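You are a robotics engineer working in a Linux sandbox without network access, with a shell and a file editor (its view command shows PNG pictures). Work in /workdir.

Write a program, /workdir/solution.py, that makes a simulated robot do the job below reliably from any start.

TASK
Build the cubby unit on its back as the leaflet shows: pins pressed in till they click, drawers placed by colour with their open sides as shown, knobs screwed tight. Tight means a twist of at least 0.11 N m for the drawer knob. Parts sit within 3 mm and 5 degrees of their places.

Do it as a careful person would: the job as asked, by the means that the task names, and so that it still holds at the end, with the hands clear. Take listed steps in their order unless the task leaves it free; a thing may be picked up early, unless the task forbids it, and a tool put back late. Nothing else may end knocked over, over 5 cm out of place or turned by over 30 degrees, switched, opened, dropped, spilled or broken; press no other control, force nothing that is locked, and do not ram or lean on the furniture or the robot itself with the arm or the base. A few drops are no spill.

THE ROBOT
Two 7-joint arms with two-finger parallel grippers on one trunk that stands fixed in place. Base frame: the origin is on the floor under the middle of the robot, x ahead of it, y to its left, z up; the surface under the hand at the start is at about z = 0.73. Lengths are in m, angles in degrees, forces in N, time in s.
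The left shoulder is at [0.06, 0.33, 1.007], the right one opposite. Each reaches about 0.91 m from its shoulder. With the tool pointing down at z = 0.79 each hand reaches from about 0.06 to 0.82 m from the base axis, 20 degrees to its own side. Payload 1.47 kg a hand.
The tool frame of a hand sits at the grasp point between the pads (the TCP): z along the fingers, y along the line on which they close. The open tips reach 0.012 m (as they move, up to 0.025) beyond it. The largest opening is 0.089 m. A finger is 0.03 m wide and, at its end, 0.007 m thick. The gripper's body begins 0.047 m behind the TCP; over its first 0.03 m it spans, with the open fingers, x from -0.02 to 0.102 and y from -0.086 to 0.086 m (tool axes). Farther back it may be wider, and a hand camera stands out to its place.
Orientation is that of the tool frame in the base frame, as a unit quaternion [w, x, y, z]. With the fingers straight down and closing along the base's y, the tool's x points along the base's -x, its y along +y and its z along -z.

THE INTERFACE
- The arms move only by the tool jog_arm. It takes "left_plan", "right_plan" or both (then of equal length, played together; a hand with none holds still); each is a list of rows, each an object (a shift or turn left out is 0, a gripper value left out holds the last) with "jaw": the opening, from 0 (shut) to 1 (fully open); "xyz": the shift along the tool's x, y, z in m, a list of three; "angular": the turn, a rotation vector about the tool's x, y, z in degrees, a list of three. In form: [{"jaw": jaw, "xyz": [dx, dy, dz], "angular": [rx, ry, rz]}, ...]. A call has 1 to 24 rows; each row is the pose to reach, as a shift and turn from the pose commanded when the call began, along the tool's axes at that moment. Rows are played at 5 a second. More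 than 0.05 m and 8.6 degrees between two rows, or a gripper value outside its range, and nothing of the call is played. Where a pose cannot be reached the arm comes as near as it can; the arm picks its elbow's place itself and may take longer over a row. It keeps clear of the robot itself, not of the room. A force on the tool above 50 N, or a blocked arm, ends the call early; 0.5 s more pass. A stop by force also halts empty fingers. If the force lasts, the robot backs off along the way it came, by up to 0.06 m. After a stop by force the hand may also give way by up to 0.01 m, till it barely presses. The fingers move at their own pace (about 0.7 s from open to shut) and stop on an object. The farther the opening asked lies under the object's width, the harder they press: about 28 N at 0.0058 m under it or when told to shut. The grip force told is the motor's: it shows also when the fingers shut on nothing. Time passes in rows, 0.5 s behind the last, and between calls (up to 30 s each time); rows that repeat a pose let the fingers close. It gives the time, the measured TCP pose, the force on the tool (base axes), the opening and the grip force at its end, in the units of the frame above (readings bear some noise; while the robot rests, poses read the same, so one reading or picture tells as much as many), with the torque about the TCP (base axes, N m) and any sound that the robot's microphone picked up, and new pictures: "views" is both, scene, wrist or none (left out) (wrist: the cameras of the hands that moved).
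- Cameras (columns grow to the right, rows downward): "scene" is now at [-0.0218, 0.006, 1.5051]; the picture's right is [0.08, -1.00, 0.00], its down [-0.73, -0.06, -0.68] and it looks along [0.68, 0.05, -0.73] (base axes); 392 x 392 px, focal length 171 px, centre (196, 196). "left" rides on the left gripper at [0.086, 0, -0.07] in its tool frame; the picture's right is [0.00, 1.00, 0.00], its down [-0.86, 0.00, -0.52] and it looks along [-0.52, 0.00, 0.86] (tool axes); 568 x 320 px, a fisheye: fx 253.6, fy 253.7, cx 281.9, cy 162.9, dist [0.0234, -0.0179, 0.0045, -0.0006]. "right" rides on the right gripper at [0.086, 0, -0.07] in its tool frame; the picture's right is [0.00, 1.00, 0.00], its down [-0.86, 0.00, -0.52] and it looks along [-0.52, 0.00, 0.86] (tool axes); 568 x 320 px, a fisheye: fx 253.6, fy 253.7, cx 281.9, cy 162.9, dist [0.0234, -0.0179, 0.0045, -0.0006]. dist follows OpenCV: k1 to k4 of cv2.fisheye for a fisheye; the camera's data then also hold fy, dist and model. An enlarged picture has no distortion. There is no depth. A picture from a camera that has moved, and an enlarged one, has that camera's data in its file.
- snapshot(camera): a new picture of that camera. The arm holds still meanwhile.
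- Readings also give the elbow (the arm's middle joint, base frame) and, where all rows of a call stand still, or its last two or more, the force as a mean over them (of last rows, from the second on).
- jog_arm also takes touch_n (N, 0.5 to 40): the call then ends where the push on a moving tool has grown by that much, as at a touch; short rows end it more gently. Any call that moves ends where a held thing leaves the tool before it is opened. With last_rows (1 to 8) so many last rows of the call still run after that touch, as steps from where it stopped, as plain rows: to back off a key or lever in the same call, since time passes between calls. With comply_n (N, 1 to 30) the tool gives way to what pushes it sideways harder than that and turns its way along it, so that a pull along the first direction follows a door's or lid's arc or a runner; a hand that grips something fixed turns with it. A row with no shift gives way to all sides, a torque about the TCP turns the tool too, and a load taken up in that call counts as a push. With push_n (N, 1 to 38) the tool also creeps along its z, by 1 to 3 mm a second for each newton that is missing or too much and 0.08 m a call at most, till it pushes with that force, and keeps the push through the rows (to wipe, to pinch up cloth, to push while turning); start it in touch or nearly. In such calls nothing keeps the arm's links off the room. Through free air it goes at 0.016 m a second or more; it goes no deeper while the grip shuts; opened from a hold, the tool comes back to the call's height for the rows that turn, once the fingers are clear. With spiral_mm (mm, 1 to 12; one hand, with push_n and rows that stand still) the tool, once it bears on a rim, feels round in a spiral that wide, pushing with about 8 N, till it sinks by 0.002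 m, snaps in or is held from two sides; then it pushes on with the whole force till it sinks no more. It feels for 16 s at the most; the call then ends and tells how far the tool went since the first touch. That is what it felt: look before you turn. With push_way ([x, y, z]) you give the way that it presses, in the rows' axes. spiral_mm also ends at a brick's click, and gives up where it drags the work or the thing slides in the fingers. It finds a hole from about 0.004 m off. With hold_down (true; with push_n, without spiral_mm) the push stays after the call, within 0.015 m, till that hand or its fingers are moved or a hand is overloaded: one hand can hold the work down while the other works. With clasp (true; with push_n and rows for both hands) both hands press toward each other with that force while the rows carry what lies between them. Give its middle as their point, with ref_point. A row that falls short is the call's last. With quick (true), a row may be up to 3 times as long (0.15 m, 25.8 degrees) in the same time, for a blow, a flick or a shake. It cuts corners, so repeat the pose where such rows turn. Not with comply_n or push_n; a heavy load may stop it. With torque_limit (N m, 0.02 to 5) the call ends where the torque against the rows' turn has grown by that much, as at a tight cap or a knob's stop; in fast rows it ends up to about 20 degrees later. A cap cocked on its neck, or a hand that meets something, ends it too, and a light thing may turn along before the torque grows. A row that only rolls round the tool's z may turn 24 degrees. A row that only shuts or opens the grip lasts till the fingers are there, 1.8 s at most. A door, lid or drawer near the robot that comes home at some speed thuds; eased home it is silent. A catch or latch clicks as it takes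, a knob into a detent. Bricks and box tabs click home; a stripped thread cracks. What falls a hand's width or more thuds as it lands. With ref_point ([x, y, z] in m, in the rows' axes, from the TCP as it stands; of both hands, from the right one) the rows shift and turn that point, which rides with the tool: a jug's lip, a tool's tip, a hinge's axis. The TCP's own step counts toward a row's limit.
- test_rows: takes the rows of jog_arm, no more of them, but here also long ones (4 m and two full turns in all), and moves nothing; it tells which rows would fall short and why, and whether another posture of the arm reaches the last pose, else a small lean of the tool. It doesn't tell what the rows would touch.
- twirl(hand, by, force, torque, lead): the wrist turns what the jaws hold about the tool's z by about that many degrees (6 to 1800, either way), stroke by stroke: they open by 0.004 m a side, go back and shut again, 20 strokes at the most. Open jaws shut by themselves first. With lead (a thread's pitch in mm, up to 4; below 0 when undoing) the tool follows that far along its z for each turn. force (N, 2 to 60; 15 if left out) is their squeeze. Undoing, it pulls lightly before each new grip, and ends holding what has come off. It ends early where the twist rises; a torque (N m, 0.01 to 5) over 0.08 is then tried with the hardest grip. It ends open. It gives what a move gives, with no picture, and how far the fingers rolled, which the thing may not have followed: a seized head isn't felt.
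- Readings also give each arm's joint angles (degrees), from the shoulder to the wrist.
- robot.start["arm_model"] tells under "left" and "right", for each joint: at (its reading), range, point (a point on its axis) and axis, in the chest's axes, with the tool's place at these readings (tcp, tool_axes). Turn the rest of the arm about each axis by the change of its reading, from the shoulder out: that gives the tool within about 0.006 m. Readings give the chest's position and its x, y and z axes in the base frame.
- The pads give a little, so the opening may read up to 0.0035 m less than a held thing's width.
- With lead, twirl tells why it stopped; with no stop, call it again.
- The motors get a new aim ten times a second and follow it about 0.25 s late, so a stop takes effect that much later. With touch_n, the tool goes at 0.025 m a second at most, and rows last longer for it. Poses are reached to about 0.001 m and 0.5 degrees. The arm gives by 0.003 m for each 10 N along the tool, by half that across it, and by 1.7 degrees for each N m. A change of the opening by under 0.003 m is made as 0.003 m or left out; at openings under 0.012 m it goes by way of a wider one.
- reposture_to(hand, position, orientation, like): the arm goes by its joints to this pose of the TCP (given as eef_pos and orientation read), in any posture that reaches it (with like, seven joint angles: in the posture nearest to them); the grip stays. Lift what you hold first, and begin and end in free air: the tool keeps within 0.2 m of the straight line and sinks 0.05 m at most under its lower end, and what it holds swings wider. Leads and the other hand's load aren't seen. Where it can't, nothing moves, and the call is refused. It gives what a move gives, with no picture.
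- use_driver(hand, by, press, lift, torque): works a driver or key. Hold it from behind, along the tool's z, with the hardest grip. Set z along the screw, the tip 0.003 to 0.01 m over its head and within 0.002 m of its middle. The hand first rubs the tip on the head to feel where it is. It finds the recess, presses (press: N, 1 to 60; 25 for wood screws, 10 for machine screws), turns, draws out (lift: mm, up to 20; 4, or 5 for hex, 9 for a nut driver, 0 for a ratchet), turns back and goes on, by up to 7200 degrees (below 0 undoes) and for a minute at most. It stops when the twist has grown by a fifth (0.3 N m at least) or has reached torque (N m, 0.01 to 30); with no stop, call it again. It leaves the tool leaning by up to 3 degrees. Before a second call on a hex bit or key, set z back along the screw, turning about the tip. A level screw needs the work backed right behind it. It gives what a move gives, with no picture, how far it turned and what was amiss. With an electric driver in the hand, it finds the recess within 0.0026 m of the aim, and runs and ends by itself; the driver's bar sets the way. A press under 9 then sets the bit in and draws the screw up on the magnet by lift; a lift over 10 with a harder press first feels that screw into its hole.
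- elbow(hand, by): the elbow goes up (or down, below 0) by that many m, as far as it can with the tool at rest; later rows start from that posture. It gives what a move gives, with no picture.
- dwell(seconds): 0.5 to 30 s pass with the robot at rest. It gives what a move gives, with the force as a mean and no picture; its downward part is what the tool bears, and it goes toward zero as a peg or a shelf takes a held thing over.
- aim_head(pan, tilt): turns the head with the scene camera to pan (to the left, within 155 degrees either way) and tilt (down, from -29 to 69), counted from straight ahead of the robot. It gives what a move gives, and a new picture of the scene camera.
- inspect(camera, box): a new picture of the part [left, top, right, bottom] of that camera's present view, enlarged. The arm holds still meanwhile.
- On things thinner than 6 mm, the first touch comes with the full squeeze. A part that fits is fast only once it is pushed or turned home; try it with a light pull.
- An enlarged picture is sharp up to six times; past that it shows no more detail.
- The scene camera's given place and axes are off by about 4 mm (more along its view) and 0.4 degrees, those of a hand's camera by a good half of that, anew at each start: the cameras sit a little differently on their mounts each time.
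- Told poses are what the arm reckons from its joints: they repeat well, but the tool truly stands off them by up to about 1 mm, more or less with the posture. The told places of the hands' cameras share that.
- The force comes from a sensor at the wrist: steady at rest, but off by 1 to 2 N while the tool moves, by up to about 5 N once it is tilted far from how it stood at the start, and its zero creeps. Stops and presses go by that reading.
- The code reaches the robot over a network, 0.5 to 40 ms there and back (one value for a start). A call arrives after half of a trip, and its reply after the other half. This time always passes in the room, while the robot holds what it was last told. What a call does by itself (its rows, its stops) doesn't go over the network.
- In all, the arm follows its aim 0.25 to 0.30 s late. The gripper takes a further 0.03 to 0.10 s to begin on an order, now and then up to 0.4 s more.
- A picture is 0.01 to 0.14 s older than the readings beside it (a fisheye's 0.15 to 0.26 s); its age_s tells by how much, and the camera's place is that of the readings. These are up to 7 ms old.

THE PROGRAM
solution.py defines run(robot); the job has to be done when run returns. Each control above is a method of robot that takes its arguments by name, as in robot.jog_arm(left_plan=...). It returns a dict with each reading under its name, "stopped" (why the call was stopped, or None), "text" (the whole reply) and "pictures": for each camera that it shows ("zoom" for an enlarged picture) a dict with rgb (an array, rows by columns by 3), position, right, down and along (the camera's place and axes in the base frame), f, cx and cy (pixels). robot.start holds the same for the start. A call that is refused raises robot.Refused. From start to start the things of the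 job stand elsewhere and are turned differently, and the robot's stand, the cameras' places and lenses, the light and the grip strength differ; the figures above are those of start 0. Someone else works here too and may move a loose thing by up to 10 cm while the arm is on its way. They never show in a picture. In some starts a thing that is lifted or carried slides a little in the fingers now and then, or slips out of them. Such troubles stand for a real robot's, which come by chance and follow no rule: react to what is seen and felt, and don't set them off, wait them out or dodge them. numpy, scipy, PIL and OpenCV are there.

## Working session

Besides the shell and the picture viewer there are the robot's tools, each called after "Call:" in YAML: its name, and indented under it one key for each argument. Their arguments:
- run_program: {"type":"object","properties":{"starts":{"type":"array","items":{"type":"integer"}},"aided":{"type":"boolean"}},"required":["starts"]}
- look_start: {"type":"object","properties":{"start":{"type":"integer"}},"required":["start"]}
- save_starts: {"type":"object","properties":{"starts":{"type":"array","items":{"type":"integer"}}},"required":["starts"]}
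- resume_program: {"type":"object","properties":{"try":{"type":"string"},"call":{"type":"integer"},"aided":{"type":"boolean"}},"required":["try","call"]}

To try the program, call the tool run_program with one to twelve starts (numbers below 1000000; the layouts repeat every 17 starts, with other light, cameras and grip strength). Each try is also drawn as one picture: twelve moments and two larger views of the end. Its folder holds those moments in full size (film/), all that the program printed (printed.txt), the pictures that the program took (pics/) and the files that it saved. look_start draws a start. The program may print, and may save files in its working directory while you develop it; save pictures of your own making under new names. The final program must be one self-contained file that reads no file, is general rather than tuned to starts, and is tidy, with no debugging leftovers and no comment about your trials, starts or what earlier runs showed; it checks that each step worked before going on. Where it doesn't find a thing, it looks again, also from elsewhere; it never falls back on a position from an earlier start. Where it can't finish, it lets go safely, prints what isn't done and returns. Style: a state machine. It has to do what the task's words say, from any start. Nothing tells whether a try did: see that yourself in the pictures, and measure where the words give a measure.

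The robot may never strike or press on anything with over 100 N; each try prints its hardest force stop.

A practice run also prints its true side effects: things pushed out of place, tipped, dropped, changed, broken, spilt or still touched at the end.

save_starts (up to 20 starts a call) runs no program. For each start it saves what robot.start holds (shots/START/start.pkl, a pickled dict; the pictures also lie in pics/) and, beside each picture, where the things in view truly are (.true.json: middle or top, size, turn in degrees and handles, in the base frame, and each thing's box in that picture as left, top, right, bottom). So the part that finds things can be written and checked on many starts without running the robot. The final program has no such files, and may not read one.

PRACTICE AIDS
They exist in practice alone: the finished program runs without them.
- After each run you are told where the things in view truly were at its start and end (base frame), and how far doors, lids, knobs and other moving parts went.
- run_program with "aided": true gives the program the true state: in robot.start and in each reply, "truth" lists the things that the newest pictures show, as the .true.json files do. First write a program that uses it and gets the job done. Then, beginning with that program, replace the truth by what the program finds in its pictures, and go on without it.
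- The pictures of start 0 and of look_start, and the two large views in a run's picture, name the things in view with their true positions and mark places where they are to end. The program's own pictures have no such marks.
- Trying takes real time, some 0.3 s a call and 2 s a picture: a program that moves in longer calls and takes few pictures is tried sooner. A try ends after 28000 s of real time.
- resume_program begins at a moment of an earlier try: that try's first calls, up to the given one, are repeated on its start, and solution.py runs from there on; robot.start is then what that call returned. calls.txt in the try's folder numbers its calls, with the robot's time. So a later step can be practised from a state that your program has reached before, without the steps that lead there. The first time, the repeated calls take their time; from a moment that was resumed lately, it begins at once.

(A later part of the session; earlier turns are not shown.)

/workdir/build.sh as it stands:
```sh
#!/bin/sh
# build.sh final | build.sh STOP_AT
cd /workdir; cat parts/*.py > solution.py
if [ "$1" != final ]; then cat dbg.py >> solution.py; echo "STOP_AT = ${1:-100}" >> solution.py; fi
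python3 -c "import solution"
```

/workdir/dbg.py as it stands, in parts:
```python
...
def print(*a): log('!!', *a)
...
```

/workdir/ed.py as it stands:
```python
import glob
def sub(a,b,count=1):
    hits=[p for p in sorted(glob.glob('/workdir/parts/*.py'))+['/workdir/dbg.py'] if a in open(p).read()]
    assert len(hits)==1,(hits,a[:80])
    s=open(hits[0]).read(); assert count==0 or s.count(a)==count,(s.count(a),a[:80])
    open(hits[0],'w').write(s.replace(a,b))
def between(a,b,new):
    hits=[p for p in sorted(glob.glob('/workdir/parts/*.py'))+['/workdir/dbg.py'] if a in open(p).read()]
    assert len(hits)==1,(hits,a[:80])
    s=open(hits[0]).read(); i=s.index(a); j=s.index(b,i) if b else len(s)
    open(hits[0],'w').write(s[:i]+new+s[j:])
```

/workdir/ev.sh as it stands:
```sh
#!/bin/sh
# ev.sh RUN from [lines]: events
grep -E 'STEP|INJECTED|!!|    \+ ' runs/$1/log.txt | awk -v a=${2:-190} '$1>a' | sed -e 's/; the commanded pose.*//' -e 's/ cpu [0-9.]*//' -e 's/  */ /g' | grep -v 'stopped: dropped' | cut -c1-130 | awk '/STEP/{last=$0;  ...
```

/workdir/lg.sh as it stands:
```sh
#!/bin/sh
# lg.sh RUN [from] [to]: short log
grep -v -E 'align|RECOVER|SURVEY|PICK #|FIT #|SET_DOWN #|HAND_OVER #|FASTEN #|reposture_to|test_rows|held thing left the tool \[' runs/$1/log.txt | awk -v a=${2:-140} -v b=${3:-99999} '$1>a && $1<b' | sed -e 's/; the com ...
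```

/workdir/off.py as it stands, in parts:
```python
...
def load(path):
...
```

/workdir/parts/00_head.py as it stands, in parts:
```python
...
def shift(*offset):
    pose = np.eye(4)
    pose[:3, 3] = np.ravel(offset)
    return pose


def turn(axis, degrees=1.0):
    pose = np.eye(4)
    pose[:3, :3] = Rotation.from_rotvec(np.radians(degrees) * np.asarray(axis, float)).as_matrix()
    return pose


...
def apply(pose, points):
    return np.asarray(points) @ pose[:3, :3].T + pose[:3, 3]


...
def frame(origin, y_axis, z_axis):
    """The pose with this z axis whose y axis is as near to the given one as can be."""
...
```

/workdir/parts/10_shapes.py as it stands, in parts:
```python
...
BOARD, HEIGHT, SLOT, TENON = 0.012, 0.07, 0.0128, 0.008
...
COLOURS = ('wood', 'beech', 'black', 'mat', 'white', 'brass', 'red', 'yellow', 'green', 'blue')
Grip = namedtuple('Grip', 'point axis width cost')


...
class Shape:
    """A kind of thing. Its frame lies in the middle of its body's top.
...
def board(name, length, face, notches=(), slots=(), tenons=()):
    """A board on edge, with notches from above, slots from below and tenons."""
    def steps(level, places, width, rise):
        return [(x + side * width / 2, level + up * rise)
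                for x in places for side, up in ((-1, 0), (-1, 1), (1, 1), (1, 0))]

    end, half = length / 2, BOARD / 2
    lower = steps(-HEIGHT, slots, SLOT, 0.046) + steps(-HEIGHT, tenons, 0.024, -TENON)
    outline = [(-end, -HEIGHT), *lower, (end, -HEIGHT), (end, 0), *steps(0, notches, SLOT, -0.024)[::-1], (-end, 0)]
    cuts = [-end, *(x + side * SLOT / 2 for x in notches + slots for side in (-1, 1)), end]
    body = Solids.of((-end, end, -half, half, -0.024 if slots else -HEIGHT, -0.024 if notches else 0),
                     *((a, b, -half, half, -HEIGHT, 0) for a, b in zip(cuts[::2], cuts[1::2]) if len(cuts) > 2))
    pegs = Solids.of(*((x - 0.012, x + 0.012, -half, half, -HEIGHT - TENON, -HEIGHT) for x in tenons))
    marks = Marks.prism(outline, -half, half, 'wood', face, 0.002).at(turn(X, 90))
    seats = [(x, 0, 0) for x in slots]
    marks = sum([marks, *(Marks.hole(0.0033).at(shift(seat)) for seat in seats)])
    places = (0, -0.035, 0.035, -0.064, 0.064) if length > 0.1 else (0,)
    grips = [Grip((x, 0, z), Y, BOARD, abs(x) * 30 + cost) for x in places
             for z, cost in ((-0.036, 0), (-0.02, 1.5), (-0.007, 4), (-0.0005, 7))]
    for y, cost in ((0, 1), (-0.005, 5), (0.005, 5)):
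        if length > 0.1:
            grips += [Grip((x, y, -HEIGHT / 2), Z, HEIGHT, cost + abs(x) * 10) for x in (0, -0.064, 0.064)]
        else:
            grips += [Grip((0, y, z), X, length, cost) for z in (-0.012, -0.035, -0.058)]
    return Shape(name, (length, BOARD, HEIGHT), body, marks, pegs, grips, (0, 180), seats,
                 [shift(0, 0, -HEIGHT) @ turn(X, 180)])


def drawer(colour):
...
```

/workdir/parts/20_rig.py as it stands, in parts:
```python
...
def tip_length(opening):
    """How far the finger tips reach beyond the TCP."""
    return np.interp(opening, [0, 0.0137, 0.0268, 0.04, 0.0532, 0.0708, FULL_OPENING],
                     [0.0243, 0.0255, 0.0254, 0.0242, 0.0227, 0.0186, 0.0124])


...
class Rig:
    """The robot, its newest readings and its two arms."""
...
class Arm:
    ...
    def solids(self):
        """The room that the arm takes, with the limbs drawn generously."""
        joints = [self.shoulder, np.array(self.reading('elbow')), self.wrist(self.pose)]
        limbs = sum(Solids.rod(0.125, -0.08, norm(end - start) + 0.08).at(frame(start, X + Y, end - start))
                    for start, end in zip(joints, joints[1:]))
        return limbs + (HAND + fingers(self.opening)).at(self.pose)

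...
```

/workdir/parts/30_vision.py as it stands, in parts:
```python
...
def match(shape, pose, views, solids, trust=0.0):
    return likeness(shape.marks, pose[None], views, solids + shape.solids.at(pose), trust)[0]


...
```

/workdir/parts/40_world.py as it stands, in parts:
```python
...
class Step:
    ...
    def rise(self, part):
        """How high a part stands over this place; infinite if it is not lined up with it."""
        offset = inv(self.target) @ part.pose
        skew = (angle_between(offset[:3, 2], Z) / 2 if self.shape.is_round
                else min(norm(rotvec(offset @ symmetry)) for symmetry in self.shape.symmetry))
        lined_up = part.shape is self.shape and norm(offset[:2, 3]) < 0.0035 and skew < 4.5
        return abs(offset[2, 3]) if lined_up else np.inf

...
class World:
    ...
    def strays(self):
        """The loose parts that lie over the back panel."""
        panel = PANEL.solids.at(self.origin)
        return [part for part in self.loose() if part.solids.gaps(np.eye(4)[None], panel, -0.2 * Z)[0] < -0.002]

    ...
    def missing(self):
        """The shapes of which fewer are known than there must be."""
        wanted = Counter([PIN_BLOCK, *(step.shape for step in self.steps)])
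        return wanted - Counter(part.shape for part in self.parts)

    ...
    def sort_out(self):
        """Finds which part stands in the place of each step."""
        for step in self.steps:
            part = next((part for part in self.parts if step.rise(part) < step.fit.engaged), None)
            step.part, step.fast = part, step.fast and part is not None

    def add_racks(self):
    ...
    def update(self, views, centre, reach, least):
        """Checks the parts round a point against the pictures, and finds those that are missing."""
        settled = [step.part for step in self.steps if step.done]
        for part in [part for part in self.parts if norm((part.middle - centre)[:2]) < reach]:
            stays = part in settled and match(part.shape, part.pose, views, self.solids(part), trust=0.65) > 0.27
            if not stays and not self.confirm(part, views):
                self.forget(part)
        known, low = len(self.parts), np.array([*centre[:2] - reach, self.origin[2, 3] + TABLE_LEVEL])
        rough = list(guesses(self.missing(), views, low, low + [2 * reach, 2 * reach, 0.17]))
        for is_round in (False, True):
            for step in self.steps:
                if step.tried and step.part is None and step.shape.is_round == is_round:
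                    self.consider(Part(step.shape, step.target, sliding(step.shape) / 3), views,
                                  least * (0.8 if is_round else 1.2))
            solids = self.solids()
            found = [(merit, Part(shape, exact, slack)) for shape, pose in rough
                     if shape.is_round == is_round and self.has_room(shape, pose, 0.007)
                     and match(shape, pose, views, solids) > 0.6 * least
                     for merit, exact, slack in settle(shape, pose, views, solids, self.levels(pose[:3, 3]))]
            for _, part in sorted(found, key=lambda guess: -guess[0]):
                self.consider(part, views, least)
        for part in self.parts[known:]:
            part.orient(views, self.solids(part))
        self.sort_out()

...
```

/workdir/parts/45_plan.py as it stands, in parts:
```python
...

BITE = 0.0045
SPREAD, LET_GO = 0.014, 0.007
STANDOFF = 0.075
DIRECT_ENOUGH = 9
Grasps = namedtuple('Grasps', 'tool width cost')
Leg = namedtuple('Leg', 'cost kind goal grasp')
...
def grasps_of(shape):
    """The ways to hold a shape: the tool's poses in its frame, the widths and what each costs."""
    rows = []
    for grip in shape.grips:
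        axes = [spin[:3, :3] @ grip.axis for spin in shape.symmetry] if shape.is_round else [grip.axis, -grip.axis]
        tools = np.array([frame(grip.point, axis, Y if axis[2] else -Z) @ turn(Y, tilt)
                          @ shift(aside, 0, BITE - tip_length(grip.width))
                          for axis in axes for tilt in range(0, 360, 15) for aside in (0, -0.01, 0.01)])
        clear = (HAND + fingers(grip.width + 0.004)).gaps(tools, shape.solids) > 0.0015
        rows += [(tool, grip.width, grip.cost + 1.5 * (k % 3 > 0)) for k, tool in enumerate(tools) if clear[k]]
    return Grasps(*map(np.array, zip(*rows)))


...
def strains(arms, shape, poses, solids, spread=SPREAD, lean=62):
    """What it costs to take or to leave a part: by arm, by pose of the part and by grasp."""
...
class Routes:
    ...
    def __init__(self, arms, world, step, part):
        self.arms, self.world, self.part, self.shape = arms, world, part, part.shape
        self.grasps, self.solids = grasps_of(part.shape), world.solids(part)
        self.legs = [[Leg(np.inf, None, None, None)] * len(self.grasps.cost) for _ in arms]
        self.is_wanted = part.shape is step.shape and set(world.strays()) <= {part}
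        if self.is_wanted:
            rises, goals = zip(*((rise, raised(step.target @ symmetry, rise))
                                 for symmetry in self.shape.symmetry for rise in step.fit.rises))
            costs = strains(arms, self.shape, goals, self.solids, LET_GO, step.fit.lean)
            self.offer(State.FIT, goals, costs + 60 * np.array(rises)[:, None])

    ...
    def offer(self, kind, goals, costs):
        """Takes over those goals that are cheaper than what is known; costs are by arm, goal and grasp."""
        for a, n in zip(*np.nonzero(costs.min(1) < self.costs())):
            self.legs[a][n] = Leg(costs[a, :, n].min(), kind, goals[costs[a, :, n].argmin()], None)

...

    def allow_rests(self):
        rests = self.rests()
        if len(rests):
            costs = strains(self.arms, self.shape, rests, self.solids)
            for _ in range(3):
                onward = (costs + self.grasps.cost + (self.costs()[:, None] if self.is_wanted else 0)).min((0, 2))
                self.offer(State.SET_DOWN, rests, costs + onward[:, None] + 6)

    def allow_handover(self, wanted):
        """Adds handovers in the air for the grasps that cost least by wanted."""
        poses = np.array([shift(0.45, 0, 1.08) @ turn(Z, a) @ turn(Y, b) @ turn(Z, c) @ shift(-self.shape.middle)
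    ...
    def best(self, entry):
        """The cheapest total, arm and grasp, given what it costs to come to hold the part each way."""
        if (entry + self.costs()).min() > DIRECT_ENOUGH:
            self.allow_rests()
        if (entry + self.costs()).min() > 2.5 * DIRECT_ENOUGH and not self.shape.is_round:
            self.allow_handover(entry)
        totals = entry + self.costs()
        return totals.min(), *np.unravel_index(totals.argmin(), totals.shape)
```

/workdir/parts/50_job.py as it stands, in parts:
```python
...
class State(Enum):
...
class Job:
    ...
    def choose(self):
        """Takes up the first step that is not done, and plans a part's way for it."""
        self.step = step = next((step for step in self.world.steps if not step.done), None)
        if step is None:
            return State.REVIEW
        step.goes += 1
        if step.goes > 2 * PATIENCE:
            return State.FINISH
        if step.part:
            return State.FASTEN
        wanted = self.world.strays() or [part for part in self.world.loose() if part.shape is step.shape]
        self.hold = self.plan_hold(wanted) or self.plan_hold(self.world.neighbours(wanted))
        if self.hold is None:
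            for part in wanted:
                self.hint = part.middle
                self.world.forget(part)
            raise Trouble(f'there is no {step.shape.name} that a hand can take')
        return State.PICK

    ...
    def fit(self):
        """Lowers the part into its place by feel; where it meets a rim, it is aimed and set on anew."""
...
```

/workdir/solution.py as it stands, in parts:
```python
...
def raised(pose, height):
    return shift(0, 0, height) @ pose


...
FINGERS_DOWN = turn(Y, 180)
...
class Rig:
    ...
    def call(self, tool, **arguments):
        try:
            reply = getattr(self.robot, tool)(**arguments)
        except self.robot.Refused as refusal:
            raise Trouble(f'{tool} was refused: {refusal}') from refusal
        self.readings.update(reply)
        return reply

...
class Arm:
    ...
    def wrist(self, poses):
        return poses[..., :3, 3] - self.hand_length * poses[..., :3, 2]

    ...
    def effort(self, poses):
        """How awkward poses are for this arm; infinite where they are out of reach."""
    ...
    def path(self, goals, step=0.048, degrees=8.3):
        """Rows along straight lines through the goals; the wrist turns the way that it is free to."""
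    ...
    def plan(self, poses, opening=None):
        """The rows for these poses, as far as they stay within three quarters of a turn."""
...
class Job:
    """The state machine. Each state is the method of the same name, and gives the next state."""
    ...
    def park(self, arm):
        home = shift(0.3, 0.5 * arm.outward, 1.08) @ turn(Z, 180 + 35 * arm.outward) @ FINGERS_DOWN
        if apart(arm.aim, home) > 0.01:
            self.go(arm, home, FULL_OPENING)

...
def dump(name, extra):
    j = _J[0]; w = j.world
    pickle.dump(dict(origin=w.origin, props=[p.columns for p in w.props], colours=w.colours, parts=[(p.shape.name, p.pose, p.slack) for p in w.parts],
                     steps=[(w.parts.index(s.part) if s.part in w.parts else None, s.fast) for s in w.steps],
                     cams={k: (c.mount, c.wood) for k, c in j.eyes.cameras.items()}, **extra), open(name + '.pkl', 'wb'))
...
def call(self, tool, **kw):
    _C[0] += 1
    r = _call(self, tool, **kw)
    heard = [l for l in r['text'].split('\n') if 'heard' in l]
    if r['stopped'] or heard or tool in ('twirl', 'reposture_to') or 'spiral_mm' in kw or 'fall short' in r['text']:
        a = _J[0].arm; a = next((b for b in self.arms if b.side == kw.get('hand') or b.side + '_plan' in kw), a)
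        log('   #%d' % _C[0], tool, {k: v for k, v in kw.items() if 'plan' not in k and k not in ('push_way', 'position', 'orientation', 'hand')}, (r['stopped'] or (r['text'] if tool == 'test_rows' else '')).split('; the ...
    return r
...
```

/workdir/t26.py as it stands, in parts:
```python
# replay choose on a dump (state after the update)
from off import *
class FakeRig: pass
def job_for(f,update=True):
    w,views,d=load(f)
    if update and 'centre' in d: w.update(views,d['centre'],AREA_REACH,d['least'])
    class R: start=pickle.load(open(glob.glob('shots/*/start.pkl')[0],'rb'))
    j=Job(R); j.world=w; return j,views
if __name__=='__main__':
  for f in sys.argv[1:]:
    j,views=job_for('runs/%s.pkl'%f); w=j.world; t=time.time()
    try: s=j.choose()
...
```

```bash
cd /workdir && python3 - <<'E'
from ed import *
sub("""Grip = namedtuple('Grip', 'point axis width cost')
""","""# The finger tips reach past a grip's point by its bite. A makeshift grip serves only to put a part elsewhere.
Grip = namedtuple('Grip', 'point axis width cost bite', defaults=[0.0045])
MAKESHIFT = 12
""")
between("""    for y, cost in ((0, 1), (-0.005, 5), (0.005, 5)):""","""    return Shape(name, (length, BOARD, HEIGHT)""","""    if length > 0.1:
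        across, along, width, points = Z, X, HEIGHT, [(x, 0, -HEIGHT / 2) for x in (0, -0.064, 0.064)]
    else:
        across, along, width, points = X, Z, length, [(0, 0, z) for z in (-0.012, -0.035, -0.058)]
    grips += [Grip(point, apply(turn(along, skew), across), width, cost + abs(point[0]) * 10, bite)
              for point in points
              for skew, cost, bite in ((0, 1, 0.0045), (0, 5, -0.0005), (-22, MAKESHIFT, 0.012), (22, MAKESHIFT, 0.012))]
""")
sub("BITE = 0.0045\n","")
sub("""frame(grip.point, axis, Y if axis[2] else -Z) @ turn(Y, tilt)
                          @ shift(aside, 0, BITE - tip_length(grip.width))""","""frame(grip.point, axis, X if axis[2] else -Z) @ turn(Y, tilt)
                          @ shift(aside, 0, grip.bite - tip_length(grip.width))""")
sub("""        self.is_wanted = part.shape is step.shape and set(world.strays()) <= {part}
""","""        self.unfit = np.where(self.grasps.cost < MAKESHIFT, 0, np.inf)
        self.is_wanted = part.shape is step.shape and step.part is None and set(world.strays()) <= {part}
""")
sub("costs + 60 * np.array(rises)[:, None])","costs + 60 * np.array(rises)[:, None] + self.unfit)")
sub("""    def allow_rests(self):
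        rests = self.rests()
        if len(rests):
            costs = strains(self.arms, self.shape, rests, self.solids)
            for _ in range(3):
                onward = (costs + self.grasps.cost + (self.costs()[:, None] if self.is_wanted else 0)).min((0, 2))
                self.offer(State.SET_DOWN, rests, costs + onward[:, None] + 6)
""","""    def allow_rests(self):
        \"\"\"Adds legs to free spots; one from which no way on is known is the last resort.\"\"\"
        rests = self.rests()
        if len(rests):
            costs = strains(self.arms, self.shape, rests, self.solids)
            for _ in range(3):
                rest_of_way = np.minimum(self.costs()[:, None], LAST_RESORT) * self.is_wanted
                onward = (costs + self.grasps.cost + rest_of_way).min((0, 2))
                self.offer(State.SET_DOWN, rests, costs + onward[:, None] + 6)
""")
sub("DIRECT_ENOUGH = 9\n","DIRECT_ENOUGH, LAST_RESORT = 9, 50\n")
sub("self.allow_handover(entry)","self.allow_handover(entry + self.unfit)")
sub("""            part = next((part for part in self.parts if step.rise(part) < step.fit.engaged), None)
            step.part, step.fast = part, step.fast and part is not None
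""","""            step.part = next((part for part in self.parts if step.rise(part) < step.fit.engaged), None)
""")
sub('''        """Checks the parts round a point against the pictures, and finds those that are missing."""
        settled = [step.part for step in self.steps if step.done]
        for part in [part for part in self.parts if norm((part.middle - centre)[:2]) < reach]:
            stays = part in settled and match(part.shape, part.pose, views, self.solids(part), trust=0.65) > 0.27
''','''        """Checks the parts round a point against the pictures, and finds those that are missing.

        Parts that are fast in their places are not doubted while a missing one may hide them.
        """
        settled, doubt = [step.part for step in self.steps if step.done], 0 if self.missing() else 0.27
        for part in [part for part in self.parts if norm((part.middle - centre)[:2]) < reach]:
            stays = part in settled and match(part.shape, part.pose, views, self.solids(part), trust=0.65) >= doubt
''')
sub("""        if step.part:
            return State.FASTEN
        wanted = self.world.strays() or""","""        if step.part and not self.world.strays():
            return State.FASTEN
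        wanted = self.world.strays() or""")
E
./ev.sh 027_start58 168 6; ls runs/027_start58/u* runs/027_start59/u* runs/027_start51/u* | tr '\n' ' ' | sed 's/runs.027_start//g'
```

```text
 183.4 INJECTED DROP at [-137.1 240. 153.4] y-83 t179.8
 198.4 + side panel 0.57 [-211.9 271.2 -6.3] y-91 t115.8 ERR[-0.2 0.7 -0.3] ty179.0 tt116
 223.2 STEP 1 side panel right [-212.9 271.5 -6.3] y-91 t115.8 lean 26 roll 7 g [-64. 19.3 -35. ] w70 HAND_OVER 11.3
 232.6 !! PICK: the right arm cannot get there
 232.6 STEP 1 side panel right [-212.9 271.5 -6.3] y-91 t115.8 lean 30 roll 4 g [ 70. 21.4 -35. ] w70 HAND_OVER 11.3
 235.5 !! PICK: the right arm cannot get there
51/u015.pkl 51/u019.pkl 51/u023.pkl 51/u027.pkl 51/u032.pkl 51/u042.pkl 51/u063.pkl 51/u087.pkl 51/u107.pkl 51/u120.pkl 51/u147.pkl 51/u154.pkl 51/u158.pkl 51/u162.pkl 51/u166.pkl 51/u170.pkl 51/u174.pkl 51/u178.pkl 51/u182.pkl 51/u184.pkl 51/u188.pkl 51/u192.pkl 51/u196.pkl 51/u200.pkl 51/u204.pkl 51/u208.pkl 51/u212.pkl 51/u216.pkl 58/u015.pkl 58/u019.pkl 58/u023.pkl 58/u027.pkl 58/u032.pkl 58/u042.pkl 58/u047.pkl 59/u015.pkl 59/u019.pkl 59/u023.pkl 59/u027.pkl 59/u052.pkl 59/u062.pkl 59/u097.pkl 59/u112.pkl 59/u116.pkl 59/u120.pkl 59/u124.pkl 59/u128.pkl 59/u132.pkl 59/u136.pkl 59/u140.pkl 59/u144.pkl 59/u148.pkl 59/u152.pkl 59/u156.pkl 
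```

```bash
cd /workdir && W=230 ./lg.sh 027_start58 215 360 | head -30; grep test_rows runs/027_start58/log.txt | head -4 | cut -c1-420; python3 t26.py 027_start58/u032 027_start58/u042 026_start44/u047 027_start59/u112 027_start51/u120
```

```text
 223.2 STEP 1 side panel right [-212.9 271.5 -6.3] y-91 t115.8 lean 26 roll 7 g [-64. 19.3 -35. ] w70 HAND_OVER 11.3
 232.6 !! PICK: the right arm cannot get there
 232.6 STEP 1 side panel right [-212.9 271.5 -6.3] y-91 t115.8 lean 30 roll 4 g [ 70. 21.4 -35. ] w70 HAND_OVER 11.3
 235.5 !! PICK: the right arm cannot get there
 235.5 STEP 1 side panel left [-212.9 271.5 -6.3] y-91 t115.8 lean 26 roll -95 g [-64. 19.3 -35. ] w70 HAND_OVER 11.7
 241.7 !! PICK: the left arm cannot get there
 241.7 STEP 1 side panel left [-212.9 271.5 -6.3] y-91 t115.8 lean 26 roll 85 g [-64. 19.3 -35. ] w70 HAND_OVER 12.4
 244.8 !! PICK: the left arm cannot get there
 244.8 STEP 1 side panel left [-212.9 271.5 -6.3] y-91 t115.8 lean 30 roll -58 g [ 70. 21.4 -35. ] w70 HAND_OVER 11.7
 247.8 !! PICK: the left arm cannot get there
 247.8 STEP 1 side panel left [-212.9 271.5 -6.3] y-91 t115.8 lean 50 roll 21 g [-67. 22.2 -35. ] w70 HAND_OVER 12.3
 257.7 !! PICK: the fingers missed the side panel
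 278.4 update [42, 43, 44, 45] [-181.5 271.2 20. ] y-0 t0.0 missing {}
 278.4 + side panel 0.55 [-223.8 277.8 -6.2] y89 t111.1 ERR[ 0.1 0.9 -0.2] ty179.0 tt111
 278.4 STEP 1 side panel left [-223.8 277.8 -6.2] y89 t111.1 lean 26 roll 117 g [-70. -21.4 -35. ] w70 HAND_OVER 11.7
 286.9 !! PICK: the left arm cannot get there
 286.9 STEP 1 side panel right [-223.8 277.8 -6.2] y89 t111.1 lean 36 roll 16 g [ 65.5 -22.4 -35. ] w70 HAND_OVER 11.2
 304.3 !! PICK: the right hand was stopped: stopped in row 3 (right hand): the held thing left the tool
 332.7 update [47, 48, 49, 50] [-196. 316.7 20. ] y-0 t0.0 missing {}
 332.7 + side panel 0.49 [-232.3 286.3 -5.6] y100 t108.2 ERR[-2.9 0.2 -0.6] ty-180.0 tt108
 332.7 STEP 1 side panel right [-232.3 286.3 -5.6] y100 t108.2 lean 32 roll 27 g [ 65.5 -17.4 -35. ] w70 HAND_OVER 11.5
 338.9 !! PICK: the right arm cannot get there
 338.9 STEP 1 side panel left [-232.3 286.3 -5.6] y100 t108.2 lean 22 roll -55 g [ 60.3 -13.8 -35. ] w70 HAND_OVER 11.7
 342.7 !! PICK: the left arm cannot get there
 342.7 STEP 1 side panel right [-232.3 286.3 -5.6] y100 t108.2 lean 32 roll -153 g [ 65.5 -17.4 -35. ] w70 HAND_OVER 12.9
 346.5 !! PICK: the right arm cannot get there
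 346.5 STEP 1 side panel right [-232.3 286.3 -5.6] y100 t108.2 lean 19 roll 22 g [-64. -14.3 -35. ] w70 HAND_OVER 11.7
 350.4 !! PICK: the right arm cannot get there
 350.4 FINISH #271
 350.4 !! Not done: side panel, shelf board, shelf board, shelf board, locking pin, locking pin, locking pin, locking pin, divider, divider, divider, green drawer, blue drawer, yellow drawer, red drawer, knob, knob, knob, knob.
 232.6    #160 test_rows {} right hand would fall short: row 6, 7, 8, 9 (row 6: the arm would meet the other arm; short by 0.05 m and 15.0 degrees; another posture of the arm reaches the last pose) [] tcp [  37.4 -243.3  190.1] w88.7 [-35.7, 3.3, 30.3, 121.9, 35.3, 73.9, 54.0]
 232.6    #162 test_rows {} right hand would fall short: row 6, 7, 8, 9 (row 6: the arm would meet the other arm; short by 0.05 m and 15.0 degrees; another posture of the arm reaches the last pose) [] tcp [  37.4 -243.3  190.1] w88.7 [-35.7, 3.3, 30.3, 121.9, 35.3, 73.9, 54.0]
 232.6    #163 test_rows {} right hand would fall short: row 6, 7, 8, 9 (row 6: the arm would meet the other arm; short by 0.022 m and 7.0 degrees; another posture of the arm reaches the last pose) [] tcp [  37.4 -243.3  190.1] w88.7 [-35.7, 3.3, 30.3, 121.9, 35.3, 73.9, 54.0]
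 235.5    #166 test_rows {} right hand would fall short: row 6, 7, 8 (row 6: the arm would meet the other arm; short by 0.022 m and 7.0 degrees; another posture of the arm reaches the last pose) [] tcp [  37.3 -243.4  190.1] w88.7 [-35.6, 3.3, 30.3, 121.9, 35.3, 73.9, 54.0]
027_start58/u032 0 side panel left [-89.4 269.9  66. ] y90 t0.0 lean 0 g [  0.    0.  -15.1] w12 FIT [   0. -100.   70.] y180 t0.0 0.3 1.0s
027_start58/u042 1 side panel right [-223.8  277.8   -6.2] y89 t111.1 lean 21 g [  0.  -19.3 -35. ] w70 HAND_OVER [ 35.   14.3 343.5] y-44 t60.0 13.1 2.1s
026_start44/u047 1 side panel left [-217.8  273.7   -6. ] y89 t113.3 lean 23 g [-64.  -19.3 -35. ] w70 HAND_OVER [-125.2   26.   343.7] y-150 t60.0 11.3 1.9s
027_start59/u112 TROUBLE there is no blue drawer that a hand can take
027_start51/u120 10 divider left [-160.1   96.2   65.8] y-89 t0.1 lean 0 g [  0.    0.  -15.1] w12 FIT [32.  33.3 70. ] y0 t0.0 0.0 0.7s
```

```bash
cd /workdir && cat mkres.py; grep -n "PICK #\|SURVEY #" runs/027_start58/log.txt | head -5; ls exp* 2>/dev/null; ls *.py | tr '\n' ' '
```

```text
# mkres.py RUN STEP STOP 'extra python' : builds a resuming solution, prints the call number
import sys,re,pickle,base64,os,glob
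run,step,stop,extra=sys.argv[1:5]
L=open('runs/%s/log.txt'%run).read().split('\n')
i=next(i for i,l in enumerate(L) if re.search(r' STEP %s '%step,l))
call=int(re.search(r'#(\d+)',L[i+1])[1])
n=int(next(re.search(r'\[(\d+)',l)[1] for l in L[i::-1] if 'confirm' in l))
d=pickle.load(open('runs/%s/c%03d.pkl'%(run,n),'rb'))
start=pickle.load(open('shots/%s/start.pkl'%run.split('start')[1],'rb'))
start['pictures']={k:dict(p,rgb=p['rgb'].shape) for k,p in start['pictures'].items()}
os.system('./build.sh %s'%stop)
open('solution.py','a').write('RESUME = %r\n%s\n'%(base64.b64encode(pickle.dumps((d,start))),extra))
print('call',call)
5:  78.1 SURVEY #55
32: 166.8 PICK #107
39: 183.4 SURVEY #120
44: 198.4 PICK #134
53: 223.2 PICK #155
base.py dbg.py dev.py e1.py e2.py e3.py ed.py ex.py ex2.py inhand.py m1.py m2.py m3.py m4.py m5.py m6.py m7.py mkres.py mont.py off.py solution.py sum1.py t1.py t10.py t11.py t12.py t13.py t14.py t15.py t16.py t17.py t18.py t19.py t2.py t20.py t21.py t22.py t23.py t24.py t25.py t26.py t27.py t28.py t29.py t3.py t30.py t31.py t4.py t5.py t6.py t7.py t8.py t9.py tools.py vis0.py 
```

Call:
save_starts:
  starts: [44,51,52,53,54,55,56,58,59]

```text
shots/44: start.pkl, pics/000_scene.true.json, pics/000_right.true.json, pics/000_left.true.json
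shots/51: start.pkl, pics/000_scene.true.json, pics/000_right.true.json, pics/000_left.true.json
shots/52: start.pkl, pics/000_scene.true.json, pics/000_right.true.json, pics/000_left.true.json
shots/53: start.pkl, pics/000_scene.true.json, pics/000_right.true.json, pics/000_left.true.json
shots/54: start.pkl, pics/000_scene.true.json, pics/000_right.true.json, pics/000_left.true.json
shots/55: start.pkl, pics/000_scene.true.json, pics/000_right.true.json, pics/000_left.true.json
shots/56: start.pkl, pics/000_scene.true.json, pics/000_right.true.json, pics/000_left.true.json
shots/58: start.pkl, pics/000_scene.true.json, pics/000_right.true.json, pics/000_left.true.json
shots/59: start.pkl, pics/000_scene.true.json, pics/000_right.true.json, pics/000_left.true.json
```

```bash
cd /workdir && ./build.sh final && cat >> solution.py <<'E'

def run(robot):
    import pickle
    j = Job(robot); rng = np.random.default_rng(1); out = []
    for arm in j.rig.arms: j.park(arm)
    while len(out) < 900:
        arm = j.rig.arms[len(out) % 2]
        lean = 62 * rng.random() ** .7; h = rng.uniform(0, 360)
        pose = shift(rng.uniform(.15, .45), rng.uniform(-.5, .5), rng.uniform(.77, .83)) @ turn(Z, h) @ turn(Y, lean) @ turn(Z, rng.uniform(0, 360)) @ FINGERS_DOWN
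        e = max(arm.effort(pose), arm.effort(raised(pose, .1)))
        if e > 16 or arm.wrist(pose)[0] > .36: continue
        poses = arm.path([raised(pose, .15), pose], step=0.3, degrees=45)[:17]
        text = j.rig.call('test_rows', **arm.plan(poses))['text']
        out.append((arm.side, pose, e, text, len(poses)))
    pickle.dump(out, open('reach.pkl', 'wb'))
E
```

```text
(no output)
```

Call:
run_program:
  starts: [58]
  aided: true

```text
start 58: the program ran to its end; ended at 22 s after 906 calls; force stops 0; side effects: none; picture: runs/029_start58/film.png
truly, at the start (base frame, m): side panel middle [0.29, 0.27, 0.781], turned 0.0 degrees; side panel middle [0.35, 0.27, 0.781], turned 0.0 degrees; shelf board middle [0.41, 0.3, 0.777], turned -90.0 degrees; shelf board middle [0.47, 0.3, 0.777], turned -90.0 degrees; shelf board middle [0.53, 0.3, 0.777], turned -90.0 degrees; divider middle [0.28, 0.095, 0.781], turned 0.0 degrees; divider middle [0.28, 0.0, 0.781], turned 0.0 degrees; divider middle [0.28, -0.095, 0.781], turned 0.0 degrees; small red drawer middle [0.556, -0.326, 0.786], turned 20.0 degrees; small yellow drawer middle [0.43, -0.305, 0.786], turned -95.0 degrees; small blue drawer middle [0.537, -0.198, 0.786], turned 82.0 degrees; small green drawer middle [0.43, -0.215, 0.786], turned -82.0 degrees; drawer knob middle [0.374, -0.153, 0.753], turned -12.0 degrees; locking pin middle [0.28, -0.161, 0.766], turned 176.0 degrees; drawer knob middle [0.366, -0.236, 0.753], turned 56.0 degrees; locking pin middle [0.209, -0.236, 0.745], turned -80.0 degrees
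truly, at the end (base frame, m): side panel middle [0.29, 0.27, 0.781], turned 0.0 degrees; side panel middle [0.35, 0.27, 0.781], turned 0.0 degrees; shelf board middle [0.41, 0.3, 0.777], turned -90.0 degrees; shelf board middle [0.47, 0.3, 0.777], turned -90.0 degrees; shelf board middle [0.53, 0.3, 0.777], turned -90.0 degrees; divider middle [0.28, 0.095, 0.781], turned 0.0 degrees; divider middle [0.28, 0.0, 0.781], turned 0.0 degrees; divider middle [0.28, -0.095, 0.781], turned 0.0 degrees; small red drawer middle [0.556, -0.326, 0.786], turned 20.0 degrees; small yellow drawer middle [0.43, -0.305, 0.786], turned -95.0 degrees; small blue drawer middle [0.537, -0.198, 0.786], turned 82.0 degrees; small green drawer middle [0.43, -0.215, 0.786], turned -82.0 degrees; drawer knob middle [0.374, -0.153, 0.753], turned -12.0 degrees; locking pin middle [0.28, -0.161, 0.766], turned 176.0 degrees; drawer knob middle [0.366, -0.236, 0.753], turned 56.0 degrees; locking pin middle [0.209, -0.236, 0.745], turned -80.0 degrees
```

```bash
cd /workdir && cat > t32.py <<'E'
from off import *
import matplotlib
E
cat > t32.py <<'E'
from off import *
R=pickle.load(open('runs/029_start58/reach.pkl','rb'))
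class Rb: start=pickle.load(open('shots/58/start.pkl','rb'))
rig=Rig(Rb); A={a.side:a for a in rig.arms}
rows=[]
C=Counter()
for side,pose,e,text,n in R:
    a=A[side]; w=a.wrist(pose)*[1,a.outward,1]; bad='fall short' in text
    m=re.search(r'\(row \d+: ([^;]*);',text); why=m[1] if m else ''
    C[why,'another posture of the arm reaches' in text]+=1
    rows.append((w,e,bad,why,max(a.effort(pose),a.effort(raised(pose,.1))),pose))
for k,v in C.most_common(): print(v,k)
print(a.shoulder,a.hand_length)
print('wrist y (own side +) by x: bad/all [mean effort]')
for y in np.arange(.7,-.5,-.1):
    print('%5.2f'%y,end=' ')
    for x in np.arange(-.05,.36,.05):
        S=[r for r in rows if x<=r[0][0]<x+.05 and y-.1<=r[0][1]<y]
        print('%2d/%2d[%4.1f]'%(sum(r[2] for r in S),len(S),np.mean([r[4] for r in S])) if S else ' '*11,end=' ')
    print()
print('      ',' '.join('%-11.2f'%x for x in np.arange(-.05,.36,.05)))
for lo,hi in ((0,1),(1,2),(2,3),(3,5),(5,8),(8,20)):
    S=[r for r in rows if lo<=r[4]<hi]; print(lo,hi,sum(r[2] for r in S),len(S))
E
python3 t32.py
```

```text
679 ('', False)
68 ('the arm would meet the other arm', False)
55 ("the arm would meet the robot's body", False)
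28 ('joint 2, 4 at its end (1 is at the shoulder)', False)
23 ("the arm would meet the robot's body", True)
19 ('joint 2, 4 at its end (1 is at the shoulder)', True)
12 ('the arm would meet the other arm', True)
7 ('joint 4 at its end (1 is at the shoulder)', True)
3 ('joint 4 at its end (1 is at the shoulder)', False)
2 ('joint 4, 7 at its end (1 is at the shoulder)', True)
1 ('joint 2, 4, 7 at its end (1 is at the shoulder)', True)
1 ('joint 4, 7 at its end (1 is at the shoulder)', False)
1 ('joint 2 at its end (1 is at the shoulder)', False)
1 ('joint 2 at its end (1 is at the shoulder)', True)
[ 0.1 -0.3  1. ] 0.24673222
wrist y (own side +) by x: bad/all [mean effort]
 0.70                          0/ 1[ 3.7]              0/ 4[ 3.4]  0/ 4[ 2.9]  0/ 2[ 3.6]  0/ 4[ 3.0]  0/ 2[ 2.9] 
 0.60  0/ 1[ 5.4]  0/ 1[ 3.0]  1/ 3[ 5.0]  2/ 8[ 3.9]  0/ 5[ 3.6]  0/ 9[ 1.5]  0/10[ 2.0]  0/ 9[ 2.7]             
 0.50              3/ 3[ 6.4]  6/ 6[ 6.9]  6/ 7[ 5.5]  5/ 9[ 3.9]  3/16[ 2.9]  1/12[ 2.1]  1/20[ 2.7]  0/ 3[ 0.7] 
 0.40  3/ 3[ 7.7]  9/ 9[ 9.4]  4/ 4[ 9.1] 12/12[ 7.0] 12/14[ 5.6]  5/17[ 4.0]  3/19[ 2.5]  0/25[ 1.8]  0/ 3[ 2.2] 
 0.30  3/ 3[10.6]  2/ 2[12.9]  4/ 4[ 9.5] 13/13[ 7.6] 15/18[ 5.9]  7/23[ 3.1]  1/18[ 2.8]  0/24[ 1.8]  0/ 2[ 0.7] 
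 0.20  2/ 3[13.0]  1/ 1[14.0]  2/ 4[12.0]  7/14[10.8]  1/17[ 7.2]  1/16[ 3.4]  0/23[ 2.0]  0/22[ 1.8]  0/ 4[ 1.5] 
 0.10              0/ 1[15.8]  0/ 6[15.0]  0/13[11.4]  0/17[ 8.3]  2/15[ 5.7]  0/23[ 2.6]  0/21[ 1.7]  0/ 4[ 2.1] 
 0.00                                      0/ 6[13.2]  1/16[ 8.5]  0/19[ 6.8]  0/26[ 3.4]  1/28[ 1.7]  0/ 3[ 1.9] 
-0.10  3/ 3[13.4]  2/ 3[13.2]  7/ 7[13.8]  0/ 5[10.5]  0/ 9[ 7.0]  2/14[ 4.0]  3/23[ 3.1]  0/25[ 3.0]  0/ 3[ 2.2] 
-0.20  1/ 1[ 9.1]  3/ 3[ 8.4]  7/ 7[ 6.8] 10/10[ 6.3] 11/20[ 5.0]  4/16[ 4.9]  0/21[ 4.3]  0/20[ 4.7]  0/ 8[ 3.2] 
-0.30  1/ 1[ 8.4]  3/ 3[ 7.4] 11/11[ 6.9]  7/ 7[ 7.6]  3/ 6[ 4.2]  3/ 8[ 6.2]  1/ 6[ 7.9]  0/ 4[ 6.4]  0/ 1[ 6.8] 
-0.40                                                                                                             
       -0.05       0.00        0.05        0.10        0.15        0.20        0.25        0.30        0.35       
0 1 0 92
1 2 3 111
2 3 18 121
3 5 37 214
5 8 89 204
8 20 74 158
```

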